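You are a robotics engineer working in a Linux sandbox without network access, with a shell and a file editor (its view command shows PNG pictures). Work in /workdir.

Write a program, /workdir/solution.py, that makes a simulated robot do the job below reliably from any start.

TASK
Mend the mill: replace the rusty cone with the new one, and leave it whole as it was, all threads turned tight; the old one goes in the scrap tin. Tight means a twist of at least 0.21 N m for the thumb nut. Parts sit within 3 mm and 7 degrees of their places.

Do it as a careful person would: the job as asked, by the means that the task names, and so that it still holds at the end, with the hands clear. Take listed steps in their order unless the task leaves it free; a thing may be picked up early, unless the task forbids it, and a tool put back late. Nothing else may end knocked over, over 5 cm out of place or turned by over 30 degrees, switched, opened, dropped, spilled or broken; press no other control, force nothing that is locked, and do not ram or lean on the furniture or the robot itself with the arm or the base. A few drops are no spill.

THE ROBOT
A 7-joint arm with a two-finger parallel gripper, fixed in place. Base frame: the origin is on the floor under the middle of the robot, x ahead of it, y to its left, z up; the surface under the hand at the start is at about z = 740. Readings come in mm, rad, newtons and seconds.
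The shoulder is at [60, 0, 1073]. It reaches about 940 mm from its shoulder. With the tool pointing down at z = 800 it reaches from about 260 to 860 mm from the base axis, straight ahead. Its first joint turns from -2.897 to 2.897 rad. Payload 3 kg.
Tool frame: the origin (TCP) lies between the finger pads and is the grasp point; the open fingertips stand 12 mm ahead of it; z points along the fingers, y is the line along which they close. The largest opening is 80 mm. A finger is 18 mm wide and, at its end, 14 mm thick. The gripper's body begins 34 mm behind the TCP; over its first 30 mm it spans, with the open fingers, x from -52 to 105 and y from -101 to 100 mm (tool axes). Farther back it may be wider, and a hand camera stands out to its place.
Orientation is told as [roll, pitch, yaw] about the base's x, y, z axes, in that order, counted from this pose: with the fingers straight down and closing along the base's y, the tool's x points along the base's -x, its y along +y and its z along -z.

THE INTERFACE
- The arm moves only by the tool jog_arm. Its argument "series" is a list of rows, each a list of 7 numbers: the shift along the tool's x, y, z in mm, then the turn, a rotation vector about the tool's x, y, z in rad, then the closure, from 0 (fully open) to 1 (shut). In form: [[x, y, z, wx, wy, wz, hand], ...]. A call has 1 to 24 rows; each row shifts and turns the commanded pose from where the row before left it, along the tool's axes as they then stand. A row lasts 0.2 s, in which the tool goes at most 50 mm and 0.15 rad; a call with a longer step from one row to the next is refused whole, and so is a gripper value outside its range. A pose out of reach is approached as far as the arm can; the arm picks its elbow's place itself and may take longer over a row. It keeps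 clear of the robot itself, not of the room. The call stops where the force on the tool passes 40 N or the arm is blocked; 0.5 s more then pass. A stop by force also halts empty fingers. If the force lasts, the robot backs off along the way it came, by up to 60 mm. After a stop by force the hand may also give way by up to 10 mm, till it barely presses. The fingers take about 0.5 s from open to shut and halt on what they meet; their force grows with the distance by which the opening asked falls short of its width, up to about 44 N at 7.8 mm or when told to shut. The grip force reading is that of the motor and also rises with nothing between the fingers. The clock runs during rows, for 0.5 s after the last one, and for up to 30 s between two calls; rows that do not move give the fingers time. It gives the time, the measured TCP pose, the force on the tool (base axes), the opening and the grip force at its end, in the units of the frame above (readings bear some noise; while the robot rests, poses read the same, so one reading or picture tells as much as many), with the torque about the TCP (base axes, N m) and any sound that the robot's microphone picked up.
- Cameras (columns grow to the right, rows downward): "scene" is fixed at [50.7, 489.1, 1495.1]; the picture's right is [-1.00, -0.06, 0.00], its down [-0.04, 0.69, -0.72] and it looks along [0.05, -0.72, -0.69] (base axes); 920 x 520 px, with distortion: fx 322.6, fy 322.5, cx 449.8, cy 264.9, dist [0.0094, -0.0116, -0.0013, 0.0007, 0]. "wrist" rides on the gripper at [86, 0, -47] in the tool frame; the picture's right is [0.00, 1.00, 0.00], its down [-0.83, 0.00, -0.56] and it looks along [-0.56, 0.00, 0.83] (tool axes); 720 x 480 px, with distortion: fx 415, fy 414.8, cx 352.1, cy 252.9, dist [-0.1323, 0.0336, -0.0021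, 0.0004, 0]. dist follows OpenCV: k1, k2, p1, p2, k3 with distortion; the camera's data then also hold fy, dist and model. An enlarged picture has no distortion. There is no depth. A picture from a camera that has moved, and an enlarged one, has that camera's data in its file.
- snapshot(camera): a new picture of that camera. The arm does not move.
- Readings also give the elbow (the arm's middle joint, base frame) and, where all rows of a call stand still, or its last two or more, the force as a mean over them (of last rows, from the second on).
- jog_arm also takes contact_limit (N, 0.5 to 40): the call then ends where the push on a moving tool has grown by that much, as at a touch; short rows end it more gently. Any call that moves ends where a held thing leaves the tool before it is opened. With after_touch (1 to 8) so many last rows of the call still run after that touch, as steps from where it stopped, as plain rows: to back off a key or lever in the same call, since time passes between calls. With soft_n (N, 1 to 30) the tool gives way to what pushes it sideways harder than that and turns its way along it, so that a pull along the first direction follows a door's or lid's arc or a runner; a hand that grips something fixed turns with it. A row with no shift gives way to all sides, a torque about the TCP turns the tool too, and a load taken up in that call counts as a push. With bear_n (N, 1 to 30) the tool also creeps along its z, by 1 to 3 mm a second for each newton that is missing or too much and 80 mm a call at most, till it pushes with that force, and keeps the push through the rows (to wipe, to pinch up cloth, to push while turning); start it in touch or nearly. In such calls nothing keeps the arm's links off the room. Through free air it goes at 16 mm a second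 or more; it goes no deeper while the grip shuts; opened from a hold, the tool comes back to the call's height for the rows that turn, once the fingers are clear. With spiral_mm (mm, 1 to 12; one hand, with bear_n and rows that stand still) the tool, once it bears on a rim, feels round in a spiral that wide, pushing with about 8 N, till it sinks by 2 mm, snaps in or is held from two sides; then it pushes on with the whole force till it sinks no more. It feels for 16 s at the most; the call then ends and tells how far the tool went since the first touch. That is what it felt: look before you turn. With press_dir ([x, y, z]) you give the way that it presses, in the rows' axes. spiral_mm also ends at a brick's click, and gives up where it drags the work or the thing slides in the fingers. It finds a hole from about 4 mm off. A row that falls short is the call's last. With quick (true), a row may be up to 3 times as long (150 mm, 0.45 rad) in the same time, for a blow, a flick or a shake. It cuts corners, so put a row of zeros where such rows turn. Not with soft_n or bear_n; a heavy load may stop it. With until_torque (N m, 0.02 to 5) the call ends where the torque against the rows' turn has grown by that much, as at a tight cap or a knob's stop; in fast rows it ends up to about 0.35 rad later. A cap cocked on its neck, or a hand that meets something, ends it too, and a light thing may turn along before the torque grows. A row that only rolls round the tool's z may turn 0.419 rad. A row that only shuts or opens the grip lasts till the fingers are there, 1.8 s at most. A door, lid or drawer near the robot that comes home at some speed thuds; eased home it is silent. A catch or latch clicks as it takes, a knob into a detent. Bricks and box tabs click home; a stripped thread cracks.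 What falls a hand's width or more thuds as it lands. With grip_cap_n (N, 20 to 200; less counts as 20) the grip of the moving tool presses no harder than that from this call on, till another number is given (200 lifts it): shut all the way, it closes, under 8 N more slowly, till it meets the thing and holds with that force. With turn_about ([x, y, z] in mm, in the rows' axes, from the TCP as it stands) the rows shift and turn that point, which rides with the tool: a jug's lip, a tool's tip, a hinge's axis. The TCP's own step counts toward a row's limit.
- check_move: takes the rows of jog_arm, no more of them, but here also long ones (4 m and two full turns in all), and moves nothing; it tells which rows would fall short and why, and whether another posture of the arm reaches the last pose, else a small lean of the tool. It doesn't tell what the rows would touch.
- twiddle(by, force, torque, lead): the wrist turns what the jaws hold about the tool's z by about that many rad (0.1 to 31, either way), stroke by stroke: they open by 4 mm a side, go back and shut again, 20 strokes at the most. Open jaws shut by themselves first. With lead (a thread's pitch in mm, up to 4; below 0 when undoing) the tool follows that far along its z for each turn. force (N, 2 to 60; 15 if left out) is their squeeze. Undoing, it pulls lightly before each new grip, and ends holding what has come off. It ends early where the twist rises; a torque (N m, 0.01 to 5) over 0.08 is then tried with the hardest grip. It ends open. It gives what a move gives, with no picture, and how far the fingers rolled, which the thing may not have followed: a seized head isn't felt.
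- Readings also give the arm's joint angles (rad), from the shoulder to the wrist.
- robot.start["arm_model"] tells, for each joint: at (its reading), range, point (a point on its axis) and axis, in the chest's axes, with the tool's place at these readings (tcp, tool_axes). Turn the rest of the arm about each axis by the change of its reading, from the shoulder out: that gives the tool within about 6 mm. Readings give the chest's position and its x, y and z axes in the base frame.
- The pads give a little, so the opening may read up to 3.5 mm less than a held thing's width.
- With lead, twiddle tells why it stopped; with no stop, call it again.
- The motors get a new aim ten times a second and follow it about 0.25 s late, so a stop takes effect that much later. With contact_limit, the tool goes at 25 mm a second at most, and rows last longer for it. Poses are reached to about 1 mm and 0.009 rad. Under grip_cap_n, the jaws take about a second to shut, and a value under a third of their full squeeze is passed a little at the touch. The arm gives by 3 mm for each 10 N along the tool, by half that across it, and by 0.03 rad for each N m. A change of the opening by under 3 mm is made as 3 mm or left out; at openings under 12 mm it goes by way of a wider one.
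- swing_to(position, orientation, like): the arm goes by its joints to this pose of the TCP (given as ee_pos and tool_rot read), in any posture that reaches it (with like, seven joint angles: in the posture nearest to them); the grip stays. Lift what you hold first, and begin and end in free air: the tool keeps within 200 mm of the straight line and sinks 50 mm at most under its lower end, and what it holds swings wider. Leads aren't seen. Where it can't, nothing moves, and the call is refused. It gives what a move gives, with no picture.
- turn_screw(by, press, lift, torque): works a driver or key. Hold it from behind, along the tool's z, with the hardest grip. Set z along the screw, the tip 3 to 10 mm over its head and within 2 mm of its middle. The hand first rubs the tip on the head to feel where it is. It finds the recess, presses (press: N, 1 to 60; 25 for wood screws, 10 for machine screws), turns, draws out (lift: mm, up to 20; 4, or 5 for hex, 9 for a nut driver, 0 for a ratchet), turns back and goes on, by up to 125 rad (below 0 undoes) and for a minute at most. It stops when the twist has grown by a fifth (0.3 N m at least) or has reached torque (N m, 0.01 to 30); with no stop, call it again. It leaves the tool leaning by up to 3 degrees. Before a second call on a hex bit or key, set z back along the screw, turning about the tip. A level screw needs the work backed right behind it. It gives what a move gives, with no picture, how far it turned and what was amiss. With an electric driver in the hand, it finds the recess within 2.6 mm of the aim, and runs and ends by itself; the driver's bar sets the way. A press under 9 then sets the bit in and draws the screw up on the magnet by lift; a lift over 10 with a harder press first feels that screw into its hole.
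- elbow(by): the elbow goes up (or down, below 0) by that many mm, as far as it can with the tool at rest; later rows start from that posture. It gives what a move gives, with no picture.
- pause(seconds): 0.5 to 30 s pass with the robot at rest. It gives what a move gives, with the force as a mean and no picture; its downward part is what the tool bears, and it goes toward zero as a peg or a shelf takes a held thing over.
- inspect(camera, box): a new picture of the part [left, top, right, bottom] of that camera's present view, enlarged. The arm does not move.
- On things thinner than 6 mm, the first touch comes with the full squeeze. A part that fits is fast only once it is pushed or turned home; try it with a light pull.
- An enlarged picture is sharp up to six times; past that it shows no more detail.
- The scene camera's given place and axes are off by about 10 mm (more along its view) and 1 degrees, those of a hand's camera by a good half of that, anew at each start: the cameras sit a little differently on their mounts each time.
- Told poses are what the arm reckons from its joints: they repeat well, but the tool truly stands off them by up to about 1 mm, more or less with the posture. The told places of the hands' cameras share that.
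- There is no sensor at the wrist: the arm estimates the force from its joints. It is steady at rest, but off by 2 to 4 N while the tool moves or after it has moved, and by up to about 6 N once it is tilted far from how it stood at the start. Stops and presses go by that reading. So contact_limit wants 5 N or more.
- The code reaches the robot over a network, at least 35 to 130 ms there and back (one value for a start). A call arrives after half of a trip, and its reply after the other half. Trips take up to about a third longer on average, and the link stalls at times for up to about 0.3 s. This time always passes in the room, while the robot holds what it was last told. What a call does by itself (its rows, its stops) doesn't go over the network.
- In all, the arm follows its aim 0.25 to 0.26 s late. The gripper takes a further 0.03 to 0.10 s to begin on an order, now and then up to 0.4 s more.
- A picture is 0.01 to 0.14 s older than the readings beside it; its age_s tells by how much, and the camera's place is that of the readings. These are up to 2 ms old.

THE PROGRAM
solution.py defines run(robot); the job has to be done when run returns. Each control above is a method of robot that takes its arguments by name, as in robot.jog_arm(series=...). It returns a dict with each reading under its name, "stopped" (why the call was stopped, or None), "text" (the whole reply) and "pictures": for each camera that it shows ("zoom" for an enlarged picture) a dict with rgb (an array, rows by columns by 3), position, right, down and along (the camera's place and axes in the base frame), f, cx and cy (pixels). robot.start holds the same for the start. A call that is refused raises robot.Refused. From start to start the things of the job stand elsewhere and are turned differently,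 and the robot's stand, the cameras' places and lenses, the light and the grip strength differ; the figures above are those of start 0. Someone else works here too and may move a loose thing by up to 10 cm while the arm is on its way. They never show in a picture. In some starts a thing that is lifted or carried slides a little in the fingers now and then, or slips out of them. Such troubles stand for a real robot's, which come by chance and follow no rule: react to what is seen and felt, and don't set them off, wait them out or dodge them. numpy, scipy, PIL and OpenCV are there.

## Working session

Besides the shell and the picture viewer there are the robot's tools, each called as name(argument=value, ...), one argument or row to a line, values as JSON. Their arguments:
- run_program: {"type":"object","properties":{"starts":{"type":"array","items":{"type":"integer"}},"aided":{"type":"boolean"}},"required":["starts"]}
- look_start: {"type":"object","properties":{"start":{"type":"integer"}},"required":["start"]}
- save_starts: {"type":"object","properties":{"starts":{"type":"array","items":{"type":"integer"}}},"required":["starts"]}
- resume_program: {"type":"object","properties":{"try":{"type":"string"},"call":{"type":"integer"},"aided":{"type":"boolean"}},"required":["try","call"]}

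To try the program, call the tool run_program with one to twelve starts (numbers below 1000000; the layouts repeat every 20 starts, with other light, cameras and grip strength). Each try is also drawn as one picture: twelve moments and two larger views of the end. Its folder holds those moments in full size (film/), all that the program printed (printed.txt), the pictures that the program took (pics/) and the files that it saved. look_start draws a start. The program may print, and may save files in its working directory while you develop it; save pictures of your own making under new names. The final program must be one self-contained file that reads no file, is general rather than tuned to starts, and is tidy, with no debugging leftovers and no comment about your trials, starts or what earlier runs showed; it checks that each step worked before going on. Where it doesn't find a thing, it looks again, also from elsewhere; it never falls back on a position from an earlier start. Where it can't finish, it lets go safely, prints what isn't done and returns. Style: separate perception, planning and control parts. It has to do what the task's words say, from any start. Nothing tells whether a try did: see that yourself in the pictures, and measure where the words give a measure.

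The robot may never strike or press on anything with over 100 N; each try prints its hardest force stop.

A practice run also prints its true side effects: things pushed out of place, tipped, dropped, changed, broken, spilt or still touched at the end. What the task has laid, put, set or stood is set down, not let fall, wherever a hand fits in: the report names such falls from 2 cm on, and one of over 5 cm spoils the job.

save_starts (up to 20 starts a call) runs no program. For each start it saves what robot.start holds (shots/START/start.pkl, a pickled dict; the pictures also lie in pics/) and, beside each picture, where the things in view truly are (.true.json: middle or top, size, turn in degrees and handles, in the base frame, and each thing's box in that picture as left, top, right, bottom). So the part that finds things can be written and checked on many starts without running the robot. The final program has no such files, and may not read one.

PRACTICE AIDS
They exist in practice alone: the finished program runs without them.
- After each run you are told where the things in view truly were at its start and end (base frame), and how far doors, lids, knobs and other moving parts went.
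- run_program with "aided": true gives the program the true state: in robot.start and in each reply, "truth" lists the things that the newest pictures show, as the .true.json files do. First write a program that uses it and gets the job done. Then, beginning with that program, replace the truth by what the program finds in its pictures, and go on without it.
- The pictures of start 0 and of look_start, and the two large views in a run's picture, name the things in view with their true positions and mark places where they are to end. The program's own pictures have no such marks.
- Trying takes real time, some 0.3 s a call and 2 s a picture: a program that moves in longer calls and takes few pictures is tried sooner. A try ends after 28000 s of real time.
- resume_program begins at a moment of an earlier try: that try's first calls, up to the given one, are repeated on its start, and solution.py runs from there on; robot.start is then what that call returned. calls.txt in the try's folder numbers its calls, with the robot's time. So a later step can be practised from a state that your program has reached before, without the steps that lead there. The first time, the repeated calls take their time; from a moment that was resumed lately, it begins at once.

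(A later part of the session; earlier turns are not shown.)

```bash
cd /workdir; cat src/2_see.py | sed -n 300,570p; cat dev/ev.sh dev/mv.sh dev/P.py
```

```text
    offsets = grid(span(-radius, radius, step), span(-radius, radius, step))
    return np.asarray(centre)[:2] + offsets[np.hypot(*offsets.T) <= radius]


class Scene:
    """What is known of the table: the poses of the things, and where its top has been seen bare."""

    def __init__(self, mill):
        self.table = mill[2, 3]
        self.poses = {MILL: mill}
        self.crank_turn = 0.0
        for part in STACK:
            self.poses[part] = self.seat(part)
        self.corner = mill[:2, 3] - 640
        axes = [span(start, start + 1280, CELL) for start in self.corner]
        self.cells = grid(*axes, [self.table]).reshape(len(axes[0]), -1, 3)
        self.bare = np.zeros(self.cells.shape[:2], np.uint8)

    # ---- where things are

    def body(self, thing):
        return apply(self.poses[thing], thing.bulk)

    def middle(self, thing):
        return thing.middle(self.poses[thing])

    def over(self, thing, half, points):
        """Which points lie over the square of this half width in the middle of a thing."""
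        if thing not in self.poses:
            return np.zeros(len(points), bool)
        pose = self.poses[thing]
        return np.abs((points[:, :2] - pose[:2, 3]) @ pose[:2, :2]).max(1) < half

    def levels(self, points):
        """The height of the surface on which something would rest at each point."""
        return (self.table + BOX_TOP * self.over(MILL, BOX_HALF, points)
                + TIN_FLOOR * self.over(TIN, TIN_HALF, points))

    def seat(self, part):
        """The pose that a part is to have on the mill."""
        return self.poses[MILL] @ standing(0, 0, part.seat, self.crank_turn if part is CRANK else 0)

    def crank_error(self):
        return wrap(heading(self.poses[CRANK][:, 0]) - heading(self.seat(CRANK)[:, 0]))

    def is_on_shaft(self, pose):
        return is_upright(pose) and np.hypot(*(pose - self.poses[MILL])[:2, 3]) < 5

    def is_shaft_spot(self, thing, spot):
        return isinstance(thing, Part) and self.is_on_shaft(frame(spot))

    def spot_of(self, thing):
        """The point to look at for a thing: its middle, or the shaft where it is on that."""
        middle, pose = self.middle(thing), self.poses[thing]
        return np.array([*pose[:2, 3], middle[2]]) if self.is_on_shaft(pose) else middle

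    def place_of(self, part):
        pose, middle = self.poses[part], self.middle(part)[None]
        if self.is_on_shaft(pose):
            askew = part is CRANK and abs(self.crank_error()) > CRANK_PLAY
            return SEATED if abs(pose[2, 3] - self.table - part.seat) < SEAT_PLAY and not askew else ON_SHAFT
        if self.over(MILL, BOX_HALF, middle)[0]:
            return ON_BOX
        return IN_TIN if self.over(TIN, TIN_HALF, middle)[0] else ON_TABLE

    def parts(self, *places):
        return [thing for thing in self.poses if isinstance(thing, Part) and self.place_of(thing) in places]

    def stands(self, part):
        """Whether a part stands flat on its foot, not propped up and not on another."""
        pose = self.poses[part]
        return pose[2, 2] > 0.999 and abs(pose[2, 3] - self.levels(self.middle(part)[None])[0]) < SEAT_PLAY

    def is_at(self, part, place):
        return part in self.parts(place) and (place != ON_TABLE or self.stands(part))

    def riders(self, thing):
        """The parts that go along when this thing is moved."""
        return self.parts(*{MILL: (SEATED, ON_SHAFT, ON_BOX), TIN: (IN_TIN,)}.get(thing, ()))

    def put(self, thing, pose):
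        """Note a new sighting. Pictures can't tell how a round or square thing is turned, so keep that."""
        before = self.poses.get(thing)
        if before is not None and is_upright(pose) and is_upright(before):
            turn = heading(pose[:, 0]) - heading(before[:, 0])
            pose = pose @ frame(turn=(0, 0, (wrap(turn, thing.period) if thing.period else 0) - turn))
            for rider in self.riders(thing):
                self.poses[rider] = pose @ np.linalg.inv(before) @ self.poses[rider]
        self.poses[thing] = pose

    # ---- the map of the table

    def cell(self, points):
        index = ((points[:, :2] - self.corner) / CELL).round().astype(int)
        return tuple(np.clip(index, 0, len(self.bare) - 1).T)

    def add_to_map(self, view):
        view = view.without(*(self.body(thing) for thing in self.poses))
        wood = cv2.erode(view.tinted(WOOD), np.ones((3, 3)))
        self.bare |= sample(wood, view.pixels(self.cells)) > 0.99

    def tops(self, things):
        """A map of the heights of these things over the table."""
        heights = np.zeros(self.bare.shape, np.float32)
        for thing in things:
            points = self.body(thing)
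            np.maximum.at(heights, self.cell(points), points[:, 2] - self.table)
        return cv2.morphologyEx(heights, cv2.MORPH_CLOSE, np.ones((3, 3)))

    def clear_map_under(self, thing):
        self.bare |= cv2.dilate((self.tops([thing]) > 0).astype(np.uint8), disc(7))

    def clutter(self):
        """A map of how high unknown things may be: low near bare table, rising away from it."""
        bare = cv2.morphologyEx(self.bare, cv2.MORPH_CLOSE, np.ones((3, 3)))
        _, labels, stats, _ = cv2.connectedComponentsWithStats(cv2.erode(bare, disc(6)), connectivity=4)
        main = labels == 1 + np.argmax([*stats[1:, cv2.CC_STAT_AREA], 0])
        bare &= cv2.dilate(main.astype(np.uint8), disc(12))
        inward = CELL * cv2.distanceTransform(1 - bare, cv2.DIST_L2, 5)
        return np.where(bare, 0, np.clip(1.4 * inward, 28, 270)).astype(np.float32)

    # ---- finding things in pictures

    def looks(self, thing):
        return mill_with(self.parts(SEATED)) if thing is MILL else thing

    def alone(self, view, thing, spot):
        """A picture less the parts that could hide a thing at a spot, or be mistaken for it."""
        if self.is_shaft_spot(thing, spot):
            others = [part for part in self.parts(SEATED, ON_SHAFT) if part.seat > thing.seat]
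        else:
            others = set(self.parts(*PLACES)) - {thing, *self.riders(thing)}
        return view.without(*map(self.body, others))

    def spots(self, thing, centre, radius, step):
        """Points of the surfaces near a centre on which a thing may rest."""
        points = around(centre, radius, step)
        points = points[self.clutter()[self.cell(points)] < 75]
        levels = self.levels(points) if isinstance(thing, Part) else np.full(len(points), self.table)
        return np.column_stack([points, levels])

    def sight(self, view, thing, centre, radius):
        """Poses in which a picture shows a thing upright near a point, the likeliest first."""
        step = np.clip(np.ptp(thing.bulk, axis=0).max() / 14, 2, 6)
        view = view.without(*(self.body(other) for other in self.poses if other not in (thing, MILL)))
        return search(view, thing, self.spots(thing, centre, radius, step), step)

    def locate(self, views, thing):
        """Note where several pictures agree that a thing stands upright on the table."""
        sightings = [(evidence(view, thing, pose), index, pose) for index, view in enumerate(views)
                     for pose in self.sight(view, thing, self.middle(MILL), 480)]
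        best = 0.0
        for weight, index, pose in sightings:
            seconds = {other: second for second, other, near in sightings
                       if other != index and np.linalg.norm((near - pose)[:3, 3]) < 6}
            if seconds and weight + sum(seconds.values()) > best:
                best, self.poses[thing] = weight + sum(seconds.values()), pose

    def without_parts(self, view):
        return view.without(*map(self.body, self.parts(*PLACES)), margin=7)

    def changes(self, view, before, thing):
        """Points where a thing may lie that an earlier picture from the same place doesn't show."""
        views = self.without_parts(view), before
        pixels = [each.pixels(self.cells) for each in views]
        seen = np.all([sample(each.clear, at) > 0.99 for each, at in zip(views, pixels)], 0)
        now, then = (unshaded(sample(each.lab, at)) for each, at in zip(views, pixels))
        change = np.min([np.linalg.norm(now - np.roll(then, shift, (0, 1)), axis=2)
                         for shift in grid((-1, 0, 1), (-1, 0, 1))], 0)
        changed = cv2.morphologyEx(np.uint8(seen & (change > 7)), cv2.MORPH_CLOSE, disc(6))
        count, labels = cv2.connectedComponents(cv2.morphologyEx(changed, cv2.MORPH_OPEN, disc(3)))
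        eye, half = view.pose[:3, 3], np.ptp(thing.bulk, axis=0).min() / 2
        found = []
        for blob in (labels == label for label in range(1, count)):
            ray = self.cells[blob].mean(0) - eye
            low, high = (eye + ray * (1 + (level + half) / ray[2]) for level in (0, BOX_TOP))
            point = high if self.over(MILL, BOX_HALF, high[None])[0] else low
            if blob.sum() * CELL ** 2 > 120 and self.clutter()[self.cell(point[None])][0] < 75:
                found.append((change[blob].sum(), point))
        return [point for _, point in sorted(found, key=lambda entry: -entry[0])]

    def shaft_guesses(self, view, part):
        """Poses on the shaft that suit a picture: the crank may point anywhere and sag, the others may be stuck."""
        seat = self.seat(part)
        if part is not CRANK:
            lifts = span(4, min(SHAFT_TOP - part.seat, 36), 1)[:, None] * UP
            return [seat, sweep(view, part.solids, seat, lifts, 1)[0]]
        starts = [seat @ frame(turn=(0, 0, yaw)) @ frame(turn=(0, sag, 0))
                  for yaw in span(0, 2 * np.pi, 0.07) for sag in (0, 0.12)]
        return [max((sweep(view, CRANK.solids, start, np.zeros((1, 3)), 3) for start in starts),
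                    key=lambda found: found[1])[0]]

    def fit(self, view, thing, pose):
        """The pose near this one that suits a picture best."""
        if not isinstance(thing, Part):
            return settle(view, self.looks(thing), pose, (8, 6, 4, 2, 2))
        if not self.is_on_shaft(pose):
            return settle(view, thing, pose)
        if thing is CRANK:
            return refine([view], CRANK.solids, pose, SPIN + ((0, 0, 0, *0.1 * pose[:3, 1]),), (10, 8, 6, 4, 2, 2))
        return refine([view], thing.solids, pose, RISE, (3, 2, 2))

    def verdict(self, views, thing, pose, odds=1.0):
        """What several pictures make of a pose: its weight, the share of outline confirmed, and the pose fitted."""
        fits = [self.fit(view, thing, pose) for view in views]
        shares, weights = np.array([marks(view, self.looks(thing), fit) for view, fit in zip(views, fits)]).T
        middles = np.array([thing.middle(fit) for fit in fits])
        strays = np.linalg.norm(middles - np.median(middles, 0), axis=1)
        return odds * np.sum(weights * np.exp(-(strays / 3) ** 2)), np.median(shares), central(thing, fits)

    def recognise(self, views, thing, spot):
        """Note the pose of a thing near a spot that pictures from several sides agree on; False if none."""
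        views = [self.alone(view, thing, spot) for view in views]

        def best(verdicts, least):
            good = [(weight, share, pose) for weight, share, pose in verdicts if weight > 0 and share > least]
            return sorted(good, key=lambda verdict: verdict[0])[-1:]

        if self.is_shaft_spot(thing, spot):
            home = self.seat(thing)[2, 3] + SEAT_PLAY
            found = best((self.verdict(views, thing, pose, 1.0 if pose[2, 3] < home else 0.6)
                          for view in views for pose in self.shaft_guesses(view, thing)), 0.9 * thing.least)
        else:
            size = np.ptp(thing.bulk, axis=0).max()
            step = np.clip(size / 22, 2, 6)
            spots = self.spots(thing, spot, 20 + size / 3, step)
            found = best((self.verdict(views, thing, pose) for view in views
                          for pose in guesses(view, self.looks(thing), spots, step, count=2)), 0.9 * thing.least)
            if isinstance(thing, Part) and not best(found, 1.7 * thing.least):
                loose = (self.verdict(views, thing, pose, 0.7) for pose in loose_guesses(views, thing, spots, step)
                         if apply(pose, thing.bulk)[:, 2].min() > self.table - 4)
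                found = best(found + best(loose, 1.15 * thing.least), 0.0)
        for _, _, pose in found:
            self.put(thing, pose)
        return bool(found)

    def confirm(self, view, thing):
        """Bring a thing's pose up to date from a close picture; False unless it is about as expected."""
        spot, looks, before = self.spot_of(thing), self.looks(thing), self.poses[thing]
        view = self.alone(view, thing, spot)
        starts = [before]
        if not self.is_shaft_spot(thing, spot):
            shifts = np.pad(around((0, 0), 8, 1.5), ((0, 0), (0, 1)))
            starts.append(sweep(view, looks.shape(before), before, shifts, 1.5)[0])
        pose = max((self.fit(view, thing, start) for start in starts), key=lambda fit: evidence(view, looks, fit))
        if evidence(view, looks, pose) == 0 or abs(pose[2, 3] - before[2, 3]) > SEAT_PLAY:
            return False
        self.put(thing, pose)
        return True


def central(thing, poses):
    """That one of some poses which lies nearest to the others."""
    points = np.array([apply(pose, thing.bulk[::20]) for pose in poses])
    return poses[np.argmin(np.linalg.norm(points[:, None] - points, axis=3).sum((1, 2)))]


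def unshaded(lab):
    """An image of colour and of local contrast, in which soft shadows hardly show."""
    light = lab[..., :1] + 16
    contrast = np.log(light[..., 0]) - cv2.GaussianBlur(np.log(light[..., 0]), (0, 0), 4)
    return np.dstack([70 * lab[..., 1:] / light, 50 * contrast])


def disc(radius):
    size = 2 * int(round(radius / CELL)) + 1
    return cv2.getStructuringElement(cv2.MORPH_ELLIPSE, (size, size))


#!/bin/bash
# ev.sh RUN FROMCALL TOCALL [pattern] : compact events
grep -v '     \. ' /workdir/runs/$1*/log.txt | awk -v a=$2 -v b=$3 '{n=substr($2,2)+0} n>=a && n<=b' | grep -E "${4:-.}" | cut -c8- | sed 's/  */ /g; s/ on the table//; s/recognise/R/; s/pics //; s/confirm/C/; s/thumb //g; s/Mishap: //; s/\[ /[/g; s/ yaw [^ ]*$//; s/spot \[[^]]*\] //' | cut -c1-${W:-150}
#!/bin/bash
# mv.sh RUN FROMCALL TOCALL : moves
awk -v a=$2 -v b=$3 '{n=substr($2,2)+0} n>=a && n<=b' /workdir/runs/$1*/log.txt | cut -c8- | sed "s/  */ /g; s/ \. jog_arm//; s/{'contact_limit': \([0-9]*\).0}/L\1/; s/{'grip_cap_n': \([0-9]*\).0}/G\1/; s/, /,/g; s/stopped in row/row/; s/the force on the tool changed.*/TOUCH/; s/'press_dir[^]]*\]//" | cut -c1-${W:-170}
import sys,glob,json,time,os
os.environ['OPENBLAS_NUM_THREADS']='1'
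sys.path.insert(0,'/workdir/dev')
for f in sorted(glob.glob('/workdir/src/[0-9]*.py')): exec(compile(open(f).read(),f,'exec'))
np.set_printoptions(precision=2,suppress=True,linewidth=200)
def loadpic(f):
    d=json.load(open(f[:-4]+'.json')); d['rgb']=cv2.imread(f)[:,:,::-1].copy(); return d
def runpics(d): return [loadpic(f) for f in sorted(glob.glob(d+'/pics/*wrist.png'),key=lambda f:int(f.split('/')[-1].split('_')[0]))]
def draw(view,bodies,z=2,crop=None,size=None):
    im=cv2.resize(view.rgb,None,fx=z,fy=z,interpolation=cv2.INTER_CUBIC); allp=[]
    im[cv2.resize(view.clear,None,fx=z,fy=z)<0.5]//=2
    for solids,pose in bodies:
        _,px,n=image_edges(view,solids,np.linalg.inv(view.pose)@pose,4.0); allp.append(px)
        for p in px: cv2.circle(im,tuple(((p+0.5)*z*8-4).round().astype(int)),7,(0,255,255),-1,cv2.LINE_AA,3)
    if crop is not None:
        p=allp[0]; c=(p.min(0)+p.max(0))/2*z; h=int((np.ptp(p,axis=0).max()/2+crop)*z)
        im=cv2.getRectSubPix(im,(2*h,2*h),tuple(map(float,c)))
    return cv2.resize(im,size,interpolation=cv2.INTER_AREA) if size else im
def show(ims,cols,out='/workdir/v/a.png'):
    ims=list(ims)
    while len(ims)%cols: ims.append(ims[0]*0)
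    cv2.imwrite(out,np.vstack([np.hstack(ims[i:i+cols]) for i in range(0,len(ims),cols)])[:,:,::-1])
NOM=np.eye(4); NOM[:3,:3]=Rotation.from_matrix(np.array([[0,1,0],[-0.827,0,-0.5625],[-0.5625,0,0.827]]).T).as_matrix(); NOM[:3,3]=(85.8,0,-47.3)
def nofingers(v,w=80,margin=6):
    t=v.told@np.linalg.inv(NOM); return v.without(*(apply(t,finger(sd,w)) for sd in(-1,1)),margin=margin)
import pickle
def state(f):
    poses,corner,bare,ct,mount=pickle.load(open(f,'rb')); names={t.name:t for t in (*STACK,NEW_CONE,TIN,MILL)}
    sc=Scene(poses['mill']); sc.corner=corner; axes=[span(st,st+1280,CELL) for st in corner]; sc.cells=grid(*axes,[sc.table]).reshape(len(axes[0]),-1,3)
    sc.poses={names[k]:p for k,p in poses.items()}; sc.bare=np.unpackbits(bare)[:sc.bare.size].reshape(sc.bare.shape); sc.crank_turn=ct; return sc,mount
```

```bash
cd /workdir; grep -v '     \. ' runs/038_start36/log.txt | cut -c1-220 | sed -n 45,130p
```

```text
 455.3 #157   confirm housing True pic 21 [560.   63.8 740.8] sup 0.83 on the table err [ 0.  -0.2  0.8] tilt 0/0 yaw -105.0/75
 455.3 #157 == bring grinding ring on the table
 455.3 #157 == take grinding ring on the table False
 460.1 #161   confirm mill True pic 22 [659.2 324.7 740.8] sup 0.79 89.9 
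 460.1 #161   grasp grinding ring mill [659.2 324.7 826.3] [119.9  42.    0. ] 72
 477.4 #169 == set_down on the table
 486.8 #174   lower grinding ring -0.5
 491.4 #179   confirm grinding ring True pic 23 [359.2 242.6 740.8] sup 0.91 on the table err [ 0.2 -0.4  0.8] tilt 0/0 yaw -93.0/90
 491.4 #179 == bring rusty cone in the tin
 491.4 #179 == take rusty cone in the tin False
 494.9 #182   confirm mill True pic 24 [659.3 324.3 740.8] sup 0.76 89.9 
 494.9 #182   grasp rusty cone mill [659.3 324.3 809.8] [119.9  42.    5.7] 58
 514.5 #192 == set_down in the tin
 522.4 #196   confirm scrap tin True pic 25 [641.7 535.3 740.8] sup 0.93 58.8 err [-0.3  0.3 -6.2] tilt 0/0 yaw -121.0/59
 533.8 #200   lower rusty cone 2.1
 539.0 #205   confirm rusty cone True pic 26 [641.9 535.  744.8] sup 0.80 in the tin err [-0.1 -1.   0.8] tilt 0/0 yaw -33.0/150
 539.0 #205 == bring new cone seated
 539.0 #205 == take new cone seated False
 546.7 #210   confirm new cone True pic 27 [740.7 173.2 740.8] sup 0.52 on the table err [-0.3 -0.8  0.8] tilt 0/0 yaw 7.0/0
 546.7 #210   grasp new cone any [740.7 173.2 754.8] [150.   8.   0.] 58
 556.0 #216 PRINT Mishap: the fingers missed the new cone.
 556.0 #216 == free_hand
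 561.4 #219 == take new cone seated True
 561.4 #219 == find new cone
 580.5 #232   recognise new cone False pics 28 4 spot [740.7 173.2 752.9] true [673.0, 205.0, 752.0] 0 18.0
 596.5 #236   changes new cone pic 32 ref 4 [(668, 206, 752), (592, 359, 752), (592, 283, 752)] true [673.0, 205.0, 752.0]
 613.2 #250   recognise new cone True pics 33 4 spot [668.4 206.  752.9] true [673.0, 205.0, 752.0] 0 18.0 sup [56. 50. 61. 57.] on the table err [-0.3 -0.3  0.8] tilt 0/0 yaw 18.0/0
 613.2 #250   grasp new cone mill [672.7 204.7 756.8] [-45.  42.   0.] 58
 641.8 #260 == seat
 645.5 #264   confirm mill True pic 37 [659.2 323.7 740.8] sup 0.78 89.9 
 662.5 #272   lower new cone 1.4
 670.7 #277   confirm mill True pic 38 [659.6 323.8 740.8] sup 0.71 89.9 
 670.7 #277 == bring grinding ring seated
 670.7 #277 == take grinding ring seated False
 674.5 #280   confirm grinding ring True pic 39 [360.  242.3 740.8] sup 0.88 on the table err [ 1.  -0.7  0.8] tilt 0/0 yaw -93.0/90
 674.5 #280   grasp grinding ring mill [360.  242.3 773.3] [-59.9  42.    0. ] 72
 684.0 #287 == seat
 687.9 #290   confirm mill True pic 40 [659.1 323.8 740.8] sup 0.73 90.0 
 704.0 #297   lower grinding ring 0.6
 711.2 #302   confirm mill True pic 41 [659.3 323.9 740.8] sup 0.79 89.9 
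 711.2 #302 == bring housing seated
 711.2 #302 == take housing seated False
 714.9 #305   confirm housing True pic 42 [561.   63.4 740.8] sup 0.79 on the table err [ 1.  -0.6  0.8] tilt 0/0 yaw -105.0/75
 714.9 #305   grasp housing mill [561.   63.4 793.8] [-75.1  42.    0. ] 56
 724.6 #312 == seat
 727.8 #315   confirm mill True pic 43 [659.2 323.8 740.8] sup 0.76 89.9 
 744.4 #322   lower housing 0.1
 750.8 #327   confirm mill True pic 44 [659.4 323.7 740.8] sup 0.78 89.9 
 750.8 #327 == bring feed worm seated
 750.8 #327 == take feed worm seated False
 755.8 #331   confirm feed worm True pic 45 [400.8 384.5 740.8] sup 0.83 on the table err [ 0.8 -0.5  1.3] tilt 0/0 yaw -90.0/90
 755.8 #331   grasp feed worm mill [400.8 384.5 783.8] [-60.  42.   0.] 38
 766.1 #338 == seat
 771.2 #342   confirm mill True pic 46 [659.5 324.  740.8] sup 0.76 89.9 
 785.5 #348   lower feed worm 0.3
 792.7 #353   confirm mill True pic 47 [659.6 323.8 740.8] sup 0.77 89.9 
 792.7 #353 == bring hopper seated
 792.7 #353 == take hopper seated False
 796.2 #356   confirm hopper True pic 48 [479.5 166.1 740.8] sup 0.71 on the table err [0.5 0.1 0.8] tilt 0/0 yaw -91.0/90
 796.2 #356   grasp hopper mill [479.5 166.1 789.8] [-60.1  42.    0. ] 77
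 806.2 #363 == seat
 809.6 #366   confirm mill True pic 49 [659.3 324.  740.8] sup 0.74 90.0 
 822.1 #372   lower hopper 10.9
 822.1 #372 == work_in [659.  324.4 874.4  -1.    0.7   0. ]
 840.7 #374 PRINT Mishap: the hopper does not go down the shaft.
 840.7 #374 == free_hand
 847.6 #376 == set_down on the table
 853.6 #380   lower hopper 15.3
 853.6 #380 PRINT Mishap: the hopper met something on the way down.
 853.6 #380 == free_hand
 857.5 #382 == set_down on the table
 863.7 #386   lower hopper 15.1
 863.7 #386 PRINT Mishap: the hopper met something on the way down.
 863.7 #386 == free_hand
 867.6 #388 == set_down on the table
 874.2 #392   lower hopper 17.0
 874.2 #392 PRINT Mishap: the hopper met something on the way down.
 874.2 #392 == free_hand
 878.1 #394 == set_down on the table
 886.5 #398   lower hopper 16.6
 886.5 #398 PRINT Mishap: the hopper met something on the way down.
 886.5 #398 == free_hand
 890.4 #400 == set_down on the table
 897.6 #403   lower hopper 16.3
 897.6 #403 PRINT Mishap: the hopper met something on the way down.
 897.6 #403 == free_hand
```

```bash
cd /workdir; W=210 dev/mv.sh 038_start36 250 384; cat dev/pv.py
```

```text
#250 recognise new cone True pics 33 4 spot [668.4 206. 752.9] true [673.0,205.0,752.0] 0 18.0 sup [56. 50. 61. 57.] on the table err [-0.3 -0.3 0.8] tilt 0/0 yaw 18.0/0
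#250 grasp new cone mill [672.7 204.7 756.8] [-45. 42. 0.] 58
#251 2 G200 [690.1,200.9,897.5] [0.005,-0.005,2.924] F [0.0,1.3,-1.5] w 58.0 g 0.0 q3 0.5 elb 1292
#253 2 [689.6,201.3,921.0] [0.003,-0.005,2.924] F [1.0,0.3,-1.3] w 58.0 g 0.0 q3 0.5 elb 1301
#254 24 [678.3,203.8,920.4] [-0.005,0.59,-0.047] F [0.3,1.4,-0.1] w 58.0 g 0.1 q3 0.0 elb 1205
#255 7 [674.8,202.8,919.7] [-0.007,0.735,-0.793] F [-0.5,2.0,-1.6] w 58.0 g 0.0 q3 0.0 elb 1250
#256 5 [673.9,203.2,803.3] [-0.007,0.735,-0.791] F [-0.9,3.1,-1.6] w 58.0 g 0.1 q3 0.0 elb 1195
#257 9 L9 [673.9,203.1,765.6] [-0.007,0.735,-0.791] F [-1.3,2.3,0.4] w 58.0 g 0.1 q3 0.0 elb 1171
#258 4 L9 [674.3,202.9,759.4] [0.005,0.733,-0.782] F [-0.4,2.9,-0.6] w 58.0 g 0.0 q3 0.0 elb 1168
#259 2 G30 [674.1,202.8,759.3] [0.002,0.733,-0.785] F [-0.1,2.7,-1.1] w 39.5 g 26.7 q3 0.0 elb 1168
#260 8 L14 [674.5,202.9,790.2] [0.003,0.733,-0.784] F [-1.5,2.1,-3.4] w 39.5 g 26.4 q3 0.0 elb 1188
#260 == seat
#262 2 [674.1,202.6,801.1] [0.002,0.733,-0.784] F [-3.0,3.4,-3.0] w 39.5 g 26.8 q3 0.0 elb 1194
#263 9 [684.7,228.6,1032.5] [0.007,0.736,-1.304] F [-2.9,2.9,-1.1] w 39.5 g 26.1 q3 -0.0 elb 1324
#264 confirm mill True pic 37 [659.2 323.7 740.8] sup 0.78 89.9 
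#266 6 [659.4,320.5,954.5] [0.007,0.737,-1.302] F [-1.3,3.7,-2.1] w 39.5 g 26.1 q3 0.1 elb 1305
#267 3 L9 [660.2,321.5,951.6] [0.007,0.737,-1.311] F [-1.9,2.9,-2.8] w 39.5 g 26.9 q3 0.1 elb 1304
#268 14 L6 [660.6,321.9,935.6] [0.007,0.735,-1.313] F [-1.7,2.9,-3.5] w 39.5 g 26.3 q3 0.1 elb 1298
#269 23 L8 [660.5,322.3,829.6] [0.009,0.728,-1.309] F [-1.2,3.6,-3.0] w 39.5 g 26.2 q3 0.1 elb 1249
#270 2 L14 [659.5,321.8,830.2] [0.12,0.724,-1.232] F [-4.7,1.5,-1.2] w 39.5 g 27.3 q3 0.1 elb 1256
#271 3 L8 [659.1,321.8,823.0] [0.127,0.725,-1.229] F [-5.3,2.7,-2.0] w 39.5 g 27.0 q3 0.1 elb 1252
#272 13 L6 [659.3,321.7,813.8] [0.122,0.724,-1.231] F [-4.5,2.0,-0.2] w 39.5 g 26.6 row 10: TOUCH
#272 lower new cone 1.4
#273 2 G200 [659.3,321.7,813.8] [0.122,0.724,-1.231] F [-1.2,3.8,-0.8] w 53.5 g 0.1 q3 0.1 elb 1247
#274 20 L14 [658.5,321.3,905.2] [0.132,0.726,-1.223] F [-0.8,2.2,-1.7] w 53.5 g 0.0 q3 0.1 elb 1293
#276 5 [680.8,237.3,967.5] [0.011,0.732,-1.305] F [-1.5,2.8,-1.4] w 53.5 g 0.0 q3 0.0 elb 1310
#277 confirm mill True pic 38 [659.6 323.8 740.8] sup 0.71 89.9 
#277 == bring grinding ring seated
#277 == take grinding ring seated False
#279 12 [395.8,179.0,844.6] [0.016,0.735,-1.037] F [-1.0,2.4,-0.1] w 53.5 g 0.1 q3 0.1 elb 1374
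#280 confirm grinding ring True pic 39 [360. 242.3 740.8] sup 0.88 on the table err [ 1. -0.7 0.8] tilt 0/0 yaw -93.0/90
#280 grasp grinding ring mill [360. 242.3 773.3] [-59.9 42. 0. ] 72
#281 2 G200 [395.9,179.0,844.6] [0.014,0.735,-1.039] F [-1.0,2.4,-0.1] w 72.5 g 0.1 q3 0.1 elb 1374
#283 4 [361.3,241.2,797.9] [0.014,0.735,-1.039] F [-1.7,3.7,-1.6] w 72.5 g 0.1 q3 0.2 elb 1354
#284 5 L9 [361.9,241.1,780.6] [0.014,0.735,-1.039] F [-0.9,2.2,-1.3] w 72.5 g 0.0 q3 0.2 elb 1343
#285 3 L9 [360.9,240.7,775.7] [0.002,0.733,-1.045] F [-2.5,2.5,-1.3] w 72.5 g 0.2 q3 0.2 elb 1340
#286 2 G30 [360.6,241.2,775.8] [-0.007,0.733,-1.046] F [-0.2,3.3,-0.6] w 52.9 g 26.6 q3 0.2 elb 1340
#287 6 L14 [360.3,241.2,800.0] [-0.007,0.733,-1.046] F [-2.0,2.6,-4.3] w 52.9 g 25.6 q3 0.2 elb 1355
#287 == seat
#289 15 [684.5,230.0,1032.1] [0.002,0.728,-1.307] F [-3.2,3.3,-3.2] w 52.9 g 26.9 q3 0.0 elb 1324
#290 confirm mill True pic 40 [659.1 323.8 740.8] sup 0.73 90.0 
#292 5 [660.4,323.6,969.7] [-0.002,0.735,-1.045] F [-2.0,2.5,-3.8] w 52.9 g 27.2 q3 0.1 elb 1284
#293 3 L9 [660.2,324.2,961.0] [-0.002,0.734,-1.047] F [-0.4,3.9,-4.0] w 52.9 g 27.1 q3 0.1 elb 1282
#294 4 L9 [659.5,321.5,954.5] [-0.002,0.734,-1.047] F [-0.3,3.5,-3.9] w 52.9 g 27.1 q3 0.1 elb 1281
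#295 14 L6 [659.9,322.1,939.1] [-0.002,0.734,-1.047] F [-0.8,3.2,-2.4] w 52.9 g 26.5 q3 0.1 elb 1275
#296 22 L8 [659.6,322.5,837.6] [0.002,0.726,-1.045] F [-2.7,5.1,-2.6] w 52.9 g 26.9 q3 0.1 elb 1231
#297 13 L6 [660.0,322.4,829.3] [0.0,0.728,-1.047] F [-1.3,2.5,-0.7] w 52.9 g 26.8 row 12: TOUCH
#297 lower grinding ring 0.6
#298 2 G200 [660.0,322.4,829.3] [0.0,0.728,-1.047] F [-1.7,2.5,-0.7] w 66.9 g 0.1 q3 0.1 elb 1226
#299 17 L14 [659.1,322.5,904.7] [-0.002,0.728,-1.047] F [-2.3,3.1,-3.3] w 66.9 g 0.1 q3 0.1 elb 1263
#301 5 [702.8,246.7,967.8] [-0.002,0.728,-1.047] F [-1.1,3.3,-3.0] w 66.9 g 0.1 q3 0.1 elb 1265
#302 confirm mill True pic 41 [659.3 323.9 740.8] sup 0.79 89.9 
#302 == bring housing seated
#302 == take housing seated False
#304 12 [577.4,-7.8,858.4] [0.0,0.736,-1.312] F [-3.0,3.4,-0.4] w 66.9 g 0.1 q3 -0.1 elb 1323
#305 confirm housing True pic 42 [561. 63.4 740.8] sup 0.79 on the table err [ 1. -0.6 0.8] tilt 0/0 yaw -105.0/75
#305 grasp housing mill [561. 63.4 793.8] [-75.1 42. 0. ] 56
#306 2 G200 [577.5,-7.5,858.4] [0.0,0.736,-1.312] F [-2.8,3.6,-0.4] w 55.7 g 0.1 q3 -0.1 elb 1323
#308 4 [559.8,62.3,819.8] [0.0,0.735,-1.312] F [-1.4,2.4,-0.6] w 55.7 g 0.0 q3 -0.0 elb 1317
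#309 5 L9 [559.9,62.5,801.4] [0.0,0.736,-1.311] F [-0.6,2.7,-1.3] w 55.7 g 0.0 q3 -0.0 elb 1308
#310 3 L9 [562.2,61.4,796.4] [0.0,0.736,-1.313] F [-2.6,2.3,-1.5] w 55.7 g 0.0 q3 -0.0 elb 1304
#311 2 G30 [562.3,61.4,796.4] [0.0,0.736,-1.311] F [-2.3,2.5,-1.5] w 37.0 g 27.2 q3 -0.0 elb 1304
#312 6 L14 [562.2,61.3,821.4] [0.0,0.737,-1.312] F [-1.3,3.8,-1.9] w 37.0 g 26.3 q3 -0.0 elb 1317
#312 == seat
#314 11 [686.0,227.9,1033.1] [0.0,0.736,-1.311] F [-2.2,1.9,-2.4] w 37.0 g 26.9 q3 0.1 elb 1324
#315 confirm mill True pic 43 [659.2 323.8 740.8] sup 0.76 89.9 
#317 5 [662.0,321.2,992.0] [0.0,0.733,-1.059] F [0.5,2.4,-1.4] w 37.0 g 26.7 q3 0.1 elb 1292
#318 7 L9 [661.8,321.7,962.9] [0.0,0.733,-1.051] F [-3.4,2.8,-2.1] w 37.0 g 26.2 q3 0.1 elb 1282
#319 4 L9 [660.3,322.2,955.7] [-0.001,0.742,-1.051] F [-2.3,0.9,-1.8] w 37.0 g 26.1 q3 0.1 elb 1280
#320 14 L6 [660.4,322.1,940.1] [-0.001,0.742,-1.051] F [-2.7,3.7,-2.2] w 37.0 g 26.5 q3 0.1 elb 1275
#321 19 L8 [660.3,322.1,854.5] [-0.001,0.742,-1.051] F [-1.5,2.4,-2.2] w 37.0 g 26.3 q3 0.1 elb 1238
#322 13 L6 [660.4,322.5,844.5] [0.0,0.742,-1.051] F [-1.8,3.5,-2.4] w 37.0 g 27.1 row 13: TOUCH
#322 lower housing 0.1
#323 2 G200 [660.4,322.5,844.6] [0.0,0.742,-1.051] F [-1.5,3.9,-2.7] w 51.0 g 0.0 q3 0.1 elb 1233
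#324 14 L14 [660.4,322.5,906.3] [0.0,0.742,-1.051] F [-1.9,2.9,-2.0] w 51.0 g 0.1 q3 0.1 elb 1261
#326 5 [703.9,246.2,976.1] [0.0,0.733,-1.049] F [-0.8,1.9,-2.0] w 51.0 g 0.0 q3 0.1 elb 1266
#327 confirm mill True pic 44 [659.4 323.7 740.8] sup 0.78 89.9 
#327 == bring feed worm seated
#327 == take feed worm seated False
#329 11 [436.7,319.1,924.0] [0.005,0.735,-1.04] F [1.6,3.8,-1.0] w 51.0 g 0.2 q3 0.2 elb 1375
#330 4 [436.8,319.5,861.5] [0.004,0.735,-1.04] F [-1.2,2.3,-0.5] w 51.0 g 0.0 q3 0.2 elb 1353
#331 confirm feed worm True pic 45 [400.8 384.5 740.8] sup 0.83 on the table err [ 0.8 -0.5 1.3] tilt 0/0 yaw -90.0/90
#331 grasp feed worm mill [400.8 384.5 783.8] [-60. 42. 0.] 38
#332 2 G200 [436.7,319.5,861.6] [0.004,0.735,-1.04] F [-1.2,2.5,-0.5] w 38.1 g 0.0 q3 0.2 elb 1353
#334 4 [401.5,382.0,822.8] [0.004,0.735,-1.04] F [-1.7,2.8,-1.6] w 38.1 g 0.1 q3 0.3 elb 1331
#335 7 L9 [401.9,381.7,792.9] [0.004,0.735,-1.04] F [-3.2,4.6,-1.5] w 38.1 g 0.1 q3 0.3 elb 1314
#336 4 L9 [402.0,383.1,786.6] [-0.004,0.733,-1.05] F [-1.3,2.4,-1.5] w 38.1 g 0.2 q3 0.3 elb 1309
#337 2 G30 [402.1,383.1,786.6] [-0.004,0.733,-1.05] F [-1.2,2.5,-1.5] w 19.3 g 26.4 q3 0.3 elb 1309
#338 6 L14 [401.8,383.4,810.8] [-0.004,0.733,-1.05] F [-1.3,4.2,-1.6] w 19.3 g 27.2 q3 0.3 elb 1324
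#338 == seat
#340 5 [402.3,382.9,926.5] [-0.003,0.735,-1.051] F [-2.0,4.0,-1.8] w 19.3 g 26.4 q3 0.3 elb 1374
#341 13 [684.8,228.9,1032.5] [-0.003,0.735,-1.316] F [-1.5,2.2,-1.8] w 19.3 g 26.4 q3 0.1 elb 1324
#342 confirm mill True pic 46 [659.5 324. 740.8] sup 0.76 89.9 
#344 5 [660.2,322.7,981.5] [-0.009,0.73,-1.058] F [-1.0,3.5,-2.7] w 19.3 g 26.9 q3 0.1 elb 1288
#345 2 L9 [661.1,322.1,979.2] [-0.007,0.73,-1.058] F [-2.2,4.1,-3.1] w 19.3 g 26.3 q3 0.1 elb 1287
#346 14 L6 [660.9,322.3,962.9] [-0.009,0.73,-1.058] F [-3.0,4.8,-1.4] w 19.3 g 26.3 q3 0.1 elb 1283
#347 19 L8 [660.4,322.7,873.8] [-0.007,0.73,-1.058] F [-2.5,1.7,-2.2] w 19.3 g 26.3 q3 0.1 elb 1248
#348 13 L6 [660.9,322.9,863.9] [-0.007,0.73,-1.058] F [-1.9,3.1,-0.9] w 19.3 g 27.0 row 12: TOUCH
#348 lower feed worm 0.3
#349 2 G200 [660.9,322.9,863.9] [-0.007,0.73,-1.058] F [-1.7,3.5,-1.2] w 33.3 g 0.1 q3 0.1 elb 1243
#350 19 L14 [660.4,322.1,950.8] [-0.007,0.73,-1.058] F [-0.9,2.4,-2.1] w 33.3 g 0.1 q3 0.1 elb 1279
#352 4 [700.7,251.5,976.4] [0.003,0.731,-1.049] F [-0.5,3.3,-1.2] w 33.3 g 0.1 q3 0.1 elb 1269
#353 confirm mill True pic 47 [659.6 323.8 740.8] sup 0.77 89.9 
#353 == bring hopper seated
#353 == take hopper seated False
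#355 10 [516.4,100.8,860.0] [-0.002,0.74,-1.047] F [-0.8,2.8,-2.1] w 33.3 g 0.1 q3 0.0 elb 1343
#356 confirm hopper True pic 48 [479.5 166.1 740.8] sup 0.71 on the table err [0.5 0.1 0.8] tilt 0/0 yaw -91.0/90
#356 grasp hopper mill [479.5 166.1 789.8] [-60.1 42. 0. ] 77
#357 2 G200 [516.5,101.0,860.0] [-0.002,0.74,-1.047] F [-0.8,2.7,-2.1] w 77.6 g 0.1 q3 0.0 elb 1343
#359 4 [481.0,163.8,822.3] [-0.002,0.74,-1.047] F [-2.8,1.3,-2.8] w 77.6 g 0.0 q3 0.1 elb 1338
#360 6 L9 [481.2,163.7,797.6] [-0.002,0.74,-1.047] F [-0.8,2.4,-0.4] w 77.6 g 0.1 q3 0.1 elb 1325
#361 3 L9 [480.3,164.8,792.6] [0.0,0.731,-1.045] F [-0.9,2.6,-0.3] w 77.6 g 0.0 q3 0.1 elb 1323
#362 2 G30 [480.2,164.8,792.6] [0.0,0.731,-1.045] F [-0.9,2.6,-0.1] w 58.0 g 29.8 q3 0.1 elb 1323
#363 6 L14 [480.4,165.1,816.5] [0.002,0.729,-1.045] F [-1.4,1.7,-4.0] w 57.4 g 26.1 q3 0.1 elb 1336
#363 == seat
#365 12 [683.9,229.5,1033.8] [0.007,0.731,-1.3] F [-1.6,3.1,-0.9] w 57.4 g 25.9 q3 0.1 elb 1325
#366 confirm mill True pic 49 [659.3 324. 740.8] sup 0.74 90.0 
#368 5 [658.2,323.3,988.3] [0.005,0.73,-1.044] F [-2.1,2.6,-2.4] w 57.4 g 26.2 q3 0.1 elb 1292
#369 3 L9 [660.9,322.1,984.2] [0.005,0.73,-1.035] F [-3.4,3.3,-2.7] w 57.4 g 25.9 q3 0.1 elb 1289
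#370 14 L6 [660.7,322.2,968.8] [0.005,0.73,-1.035] F [-2.8,3.7,-0.6] w 57.4 g 25.7 q3 0.1 elb 1284
#371 18 L8 [661.2,322.0,887.6] [0.004,0.73,-1.037] F [-2.2,1.1,1.3] w 57.4 g 25.6 q3 0.1 elb 1253
#372 13 L6 [661.3,322.0,887.5] [0.003,0.73,-1.035] F [-1.4,0.8,-1.7] w 57.4 g 25.8 row 4: TOUCH
#372 lower hopper 10.9
#372 == work_in [659. 324.4 874.4 -1. 0.7 0. ]
#373 3 {'bear_n': 8,,'spiral_mm': 5} [662.6,317.4,887.8] [0.019,0.733,-1.021] F [-0.2,7.8,5.2] w 57.4 g 26.1 q3 0.2 elb 1253
#374 12 L6 [662.3,317.2,888.2] [0.012,0.735,-1.024] F [-2.2,6.2,0.2] w 57.4 g 25.9 row 5: TOUCH
#374 PRINT Mishap: the hopper does not go down the shaft.
#374 == free_hand
#375 . pause 0 {'seconds': 1.5} [662.0,315.8,888.2] [0.019,0.735,-1.021] F [-1.0,7.0,1.4] w 57.4 g 25.9 q3 0.2 elb 1254
#376 21 L14 [663.6,315.4,986.1] [0.007,0.731,-1.03] F [-2.8,3.3,-1.1] w 57.4 g 25.5 q3 0.2 elb 1288
#376 == set_down on the table
#378 7 [721.0,161.9,987.8] [-0.016,0.721,-1.307] F [-2.0,3.5,-2.3] w 57.1 g 24.8 q3 0.1 elb 1290
#379 7 [719.5,160.1,817.1] [-0.016,0.721,-1.307] F [-1.6,4.1,-1.8] w 57.1 g 24.5 q3 0.1 elb 1220
#380 5 L8 [720.0,160.5,807.9] [-0.018,0.721,-1.307] F [-1.9,2.8,-1.1] w 57.1 g 24.6 row 5: TOUCH
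#380 lower hopper 15.3
#380 PRINT Mishap: the hopper met something on the way down.
#380 == free_hand
#381 . pause 0 {'seconds': 1.5} [720.0,160.6,807.9] [-0.016,0.721,-1.307] F [-1.8,3.0,-1.6] w 57.1 g 24.5 q3 0.1 elb 1214
#382 6 L14 [719.3,160.1,833.1] [-0.016,0.721,-1.307] F [-1.8,3.1,-1.9] w 57.1 g 24.5 q3 0.1 elb 1229
#382 == set_down on the table
#384 10 [479.7,162.3,833.1] [-0.002,0.731,-1.299] F [-1.7,1.6,-2.7] w 57.1 g 24.5 q3 0.2 elb 1352
import sys,glob,cv2,numpy as np
# pv.py RUN n n n : tile wrist pictures (numbers as in log 'pic n')
d=glob.glob('/workdir/runs/'+sys.argv[1]+'*')[0]; fs=sorted(glob.glob(d+'/pics/*wrist.png'),key=lambda f:int(f.split('/')[-1].split('_')[0]))
off=1 if fs and fs[0].split('/')[-1].startswith('000') else 0
ims=[]
for a in sys.argv[2:]:
    im=cv2.imread(fs[int(a)-1+off]); cv2.putText(im,a,(5,25),0,0.9,(0,255,0),2); ims.append(cv2.resize(im,(540,360),interpolation=cv2.INTER_AREA) if len(sys.argv)>6 else im)
c=3 if len(ims)>4 else 2
while len(ims)%c: ims.append(ims[0]*0)
cv2.imwrite('/workdir/v/a.png',np.vstack([np.hstack(ims[i:i+c]) for i in range(0,len(ims),c)]))
```

```bash
cd /workdir; python3 dev/pv.py 038_start36 38 41 44 47 48 49; ls runs/038_start36/film
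```

```text
00_0s.png
01_26s.png
02_69s.png
03_278s.png
04_328s.png
05_386s.png
06_452s.png
07_531s.png
08_630s.png
09_741s.png
10_884s.png
11_999s.png
```

View /workdir/v/a.png

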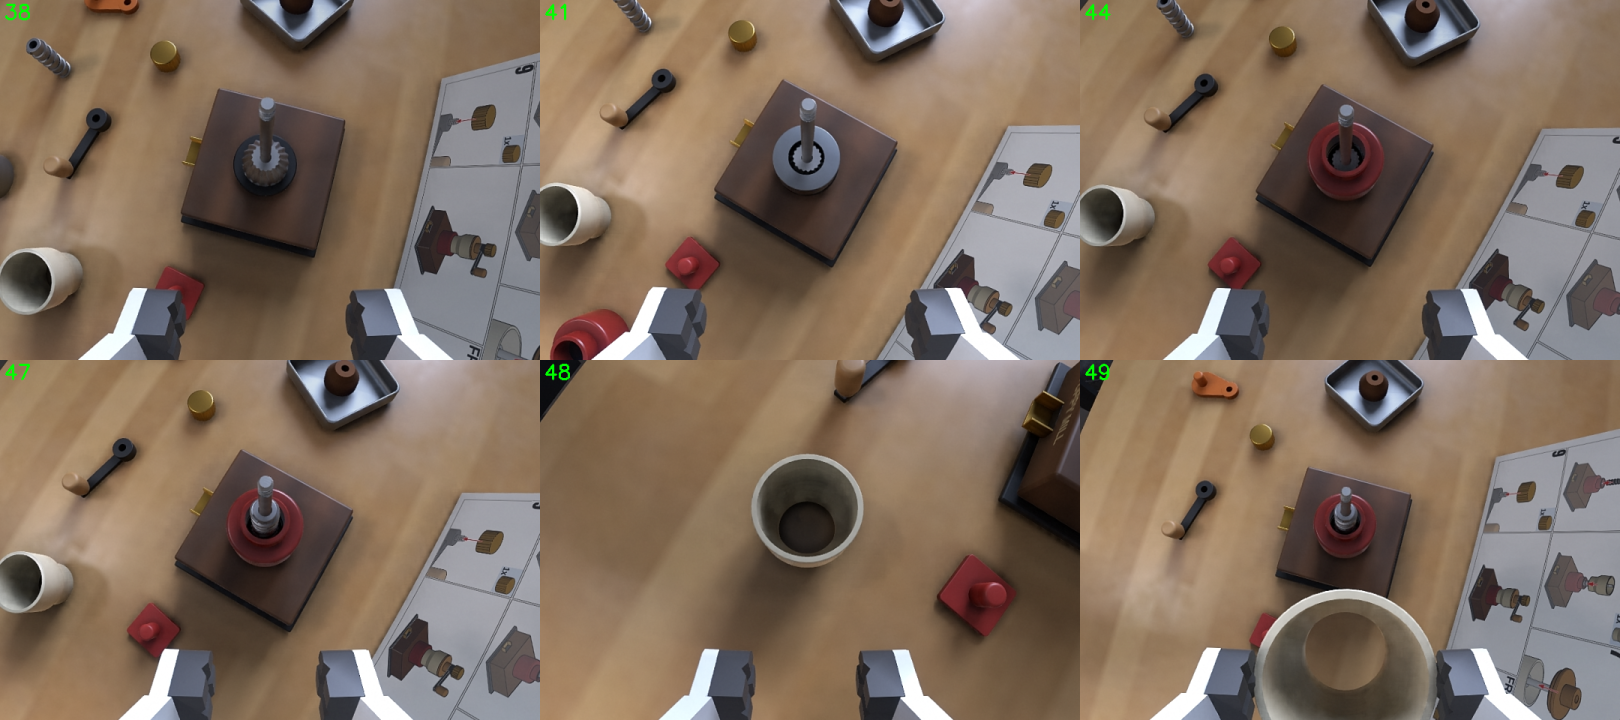

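```bash
cd /workdir; for r in 031 032 034 038; do for d in runs/${r}_*; do grep -E ' lower ' $d/log.txt | awk -v d=$(basename $d) '{v=$NF+0; if (v>3.2||v<-3.2) {s=s" "$2":"$(NF-1)"="v}} END{print d, NR, substr(s,1,260)}'; done; done; grep -c . /dev/null; grep -h 'work_in' runs/03[1248]_*/log.txt | wc -l; grep 'work_in' runs/03[1248]_*/log.txt | cut -c1-120
```

```text
031_start1 16  #371:hopper=15.5
031_start12 16  #264:cone=18.1
031_start14 16  #246:cone=4.6
031_start16 16  #129:worm=12
031_start19 15  #231:cone=16
031_start5 7  #141:worm=10.3
032_start22 17  #429:crank=11.3
032_start23 8  #214:cone=4
032_start24 24 
032_start25 16 
032_start26 23  #583:nut=10.3
032_start27 25  #248:cone=16.6
032_start28 15 
032_start29 25 
032_start30 23  #523:lid=35.1
032_start31 15  #242:cone=6.5
032_start33 15  #230:cone=14.3
032_start35 16  #267:cone=17.7
034_start23 17  #85:nut=-3.9
034_start24 16  #381:lid=34.6
034_start26 15  #49:nut=5.1 #231:housing=6.3 #381:worm=92.2
034_start27 15 
034_start30 16  #201:cone=19.2 #345:cone=18.1
034_start32 19 
034_start34 16 
034_start37 15  #228:cone=16.9 #350:lid=35
034_start38 16  #265:cone=16.9
034_start40 15  #229:cone=16.3
038_start22 15 
038_start24 16  #269:cone=17.2 #421:crank=11.4
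038_start25 16  #203:cone=-5.3
038_start26 14  #291:housing=5.6
038_start30 15 
038_start32 7 
038_start36 27  #372:hopper=10.9 #380:hopper=15.3 #386:hopper=15.1 #392:hopper=17 #398:hopper=16.6 #403:hopper=16.3 #408:hopper=16.2 #413:hopper=15.7 #418:hopper=15.3 #423:hopper=15.1 #428:hopper=15.3 #433:hopper=15 #438:hopper=14.7 #443:hopper=14.8 #450:hopper=14.7
038_start39 18  #228:cone=17.2
0
41
runs/031_start1/log.txt: 816.2 #371 == work_in [659.2 223.3 873.8  -1.1   0.7   0. ]
runs/032_start22/log.txt: 959.1 #429 == work_in [659.9 324.8 908.4  -1.4  -0.    0. ]
runs/032_start24/log.txt: 807.8 #381 == work_in [660.7 125.9 936.9  -1.3  -0.    0. ]
runs/032_start24/log.txt:1346.1 #489 == work_in [659.6 126.4 929.3   2.4  -0.    0. ]
runs/032_start24/log.txt:2192.5 #609 == work_in [660.4 126.2 929.6   0.5  -0.   -0. ]
runs/032_start26/log.txt: 744.5 #333 == work_in [661.4 325.5 959.9   2.1   0.7  -0. ]
runs/032_start26/log.txt:1633.1 #632 == work_in [660.7 325.2 930.    3.4   0.    0. ]
runs/032_start26/log.txt:2448.5 #753 == work_in [661.4 325.8 930.1   0.5  -0.   -0. ]
runs/032_start26/log.txt:2853.9 #814 == work_in [661.  325.6 930.6  -0.3  -0.   -0. ]
runs/032_start26/log.txt:3754.1 #938 == work_in [660.5 325.4 930.5   1.6   0.    0. ]
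runs/032_start26/log.txt:4211.8 #999 == work_in [660.9 326.1 930.    0.5  -0.    0. ]
runs/032_start26/log.txt:4664.5 #1062 == work_in [660.  326.3 929.9   0.8  -0.    0. ]
runs/032_start27/log.txt: 656.4 #244 == work_in [709.7 125.  825.2   2.1   0.7   0. ]
runs/032_start27/log.txt:2788.7 #837 == work_in [709.2 125.7 929.5  -1.3  -0.    0. ]
runs/032_start28/log.txt: 849.6 #398 == work_in [661.  225.5 930.8  -1.1   0.    0. ]
runs/032_start30/log.txt:1114.2 #523 == work_in [659.7 127.3 894.3   1.8  -0.   -0. ]
runs/032_start30/log.txt:1282.9 #629 == work_in [659.9 126.  929.8   3.2  -0.    0. ]
runs/032_start30/log.txt:2161.0 #757 == work_in [659.9 126.6 929.    1.1   0.   -0. ]
runs/032_start33/log.txt: 567.4 #226 == work_in [661.   75.4 826.   -1.6   0.7   0. ]
runs/032_start33/log.txt: 929.3 #439 == work_in [662.1  75.3 930.4  -0.5  -0.    0. ]
runs/032_start35/log.txt: 857.2 #389 == work_in [711.7  75.2 936.8  -1.3  -0.    0. ]
runs/034_start24/log.txt: 812.2 #381 == work_in [660.5 125.5 894.5  -1.3  -0.    0. ]
runs/034_start24/log.txt: 887.9 #428 == work_in [660.3 125.6 929.2  -1.3   0.    0. ]
runs/034_start26/log.txt: 863.8 #381 == work_in [660.9 326.3 860.4   2.1   0.7   0. ]
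runs/034_start26/log.txt:1008.9 #462 == work_in [661.1 325.3 937.4   3.1  -0.   -0. ]
runs/034_start27/log.txt: 878.0 #398 == work_in [710.5 125.2 929.2  -1.3   0.    0. ]
runs/034_start32/log.txt:1280.6 #640 == work_in [709.9 125.5 929.5  -1.3  -0.    0. ]
runs/034_start37/log.txt: 753.6 #350 == work_in [661.8 175.4 895.7  -1.1  -0.   -0. ]
runs/034_start37/log.txt: 829.0 #398 == work_in [662.  175.2 929.9  -0.8  -0.   -0. ]
runs/034_start38/log.txt: 876.0 #388 == work_in [660.3 175.4 935.9  -1.    0.    0. ]
runs/034_start40/log.txt: 847.8 #399 == work_in [659.8 224.2 929.7  -1.1  -0.    0. ]
runs/038_start24/log.txt: 844.1 #395 == work_in [659.4 124.6 936.   -0.8   0.   -0. ]
runs/038_start24/log.txt: 885.9 #421 == work_in [659.8 125.4 908.3  -1.4   0.    0. ]
runs/038_start25/log.txt: 941.4 #435 == work_in [657.8 225.4 930.3  -1.1   0.   -0. ]
runs/038_start26/log.txt: 614.9 #234 == work_in [660.4 325.2 931.8   2.6   0.7   0. ]
runs/038_start26/log.txt: 855.5 #385 == work_in [660.6 325.4 927.4   1.6  -0.    0. ]
runs/038_start26/log.txt: 893.1 #410 == work_in [660.7 325.4 930.9   1.6  -0.    0. ]
runs/038_start36/log.txt: 822.1 #372 == work_in [659.  324.4 874.4  -1.    0.7   0. ]
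runs/038_start39/log.txt: 907.0 #423 == work_in [660.8  75.4 960.    1.3   0.7   0. ]
runs/038_start39/log.txt: 995.4 #472 == work_in [660.9  75.6 938.5   1.6  -0.    0. ]
runs/038_start39/log.txt:1039.0 #498 == work_in [660.8  76.5 928.1  -1.5   0.    0. ]
```

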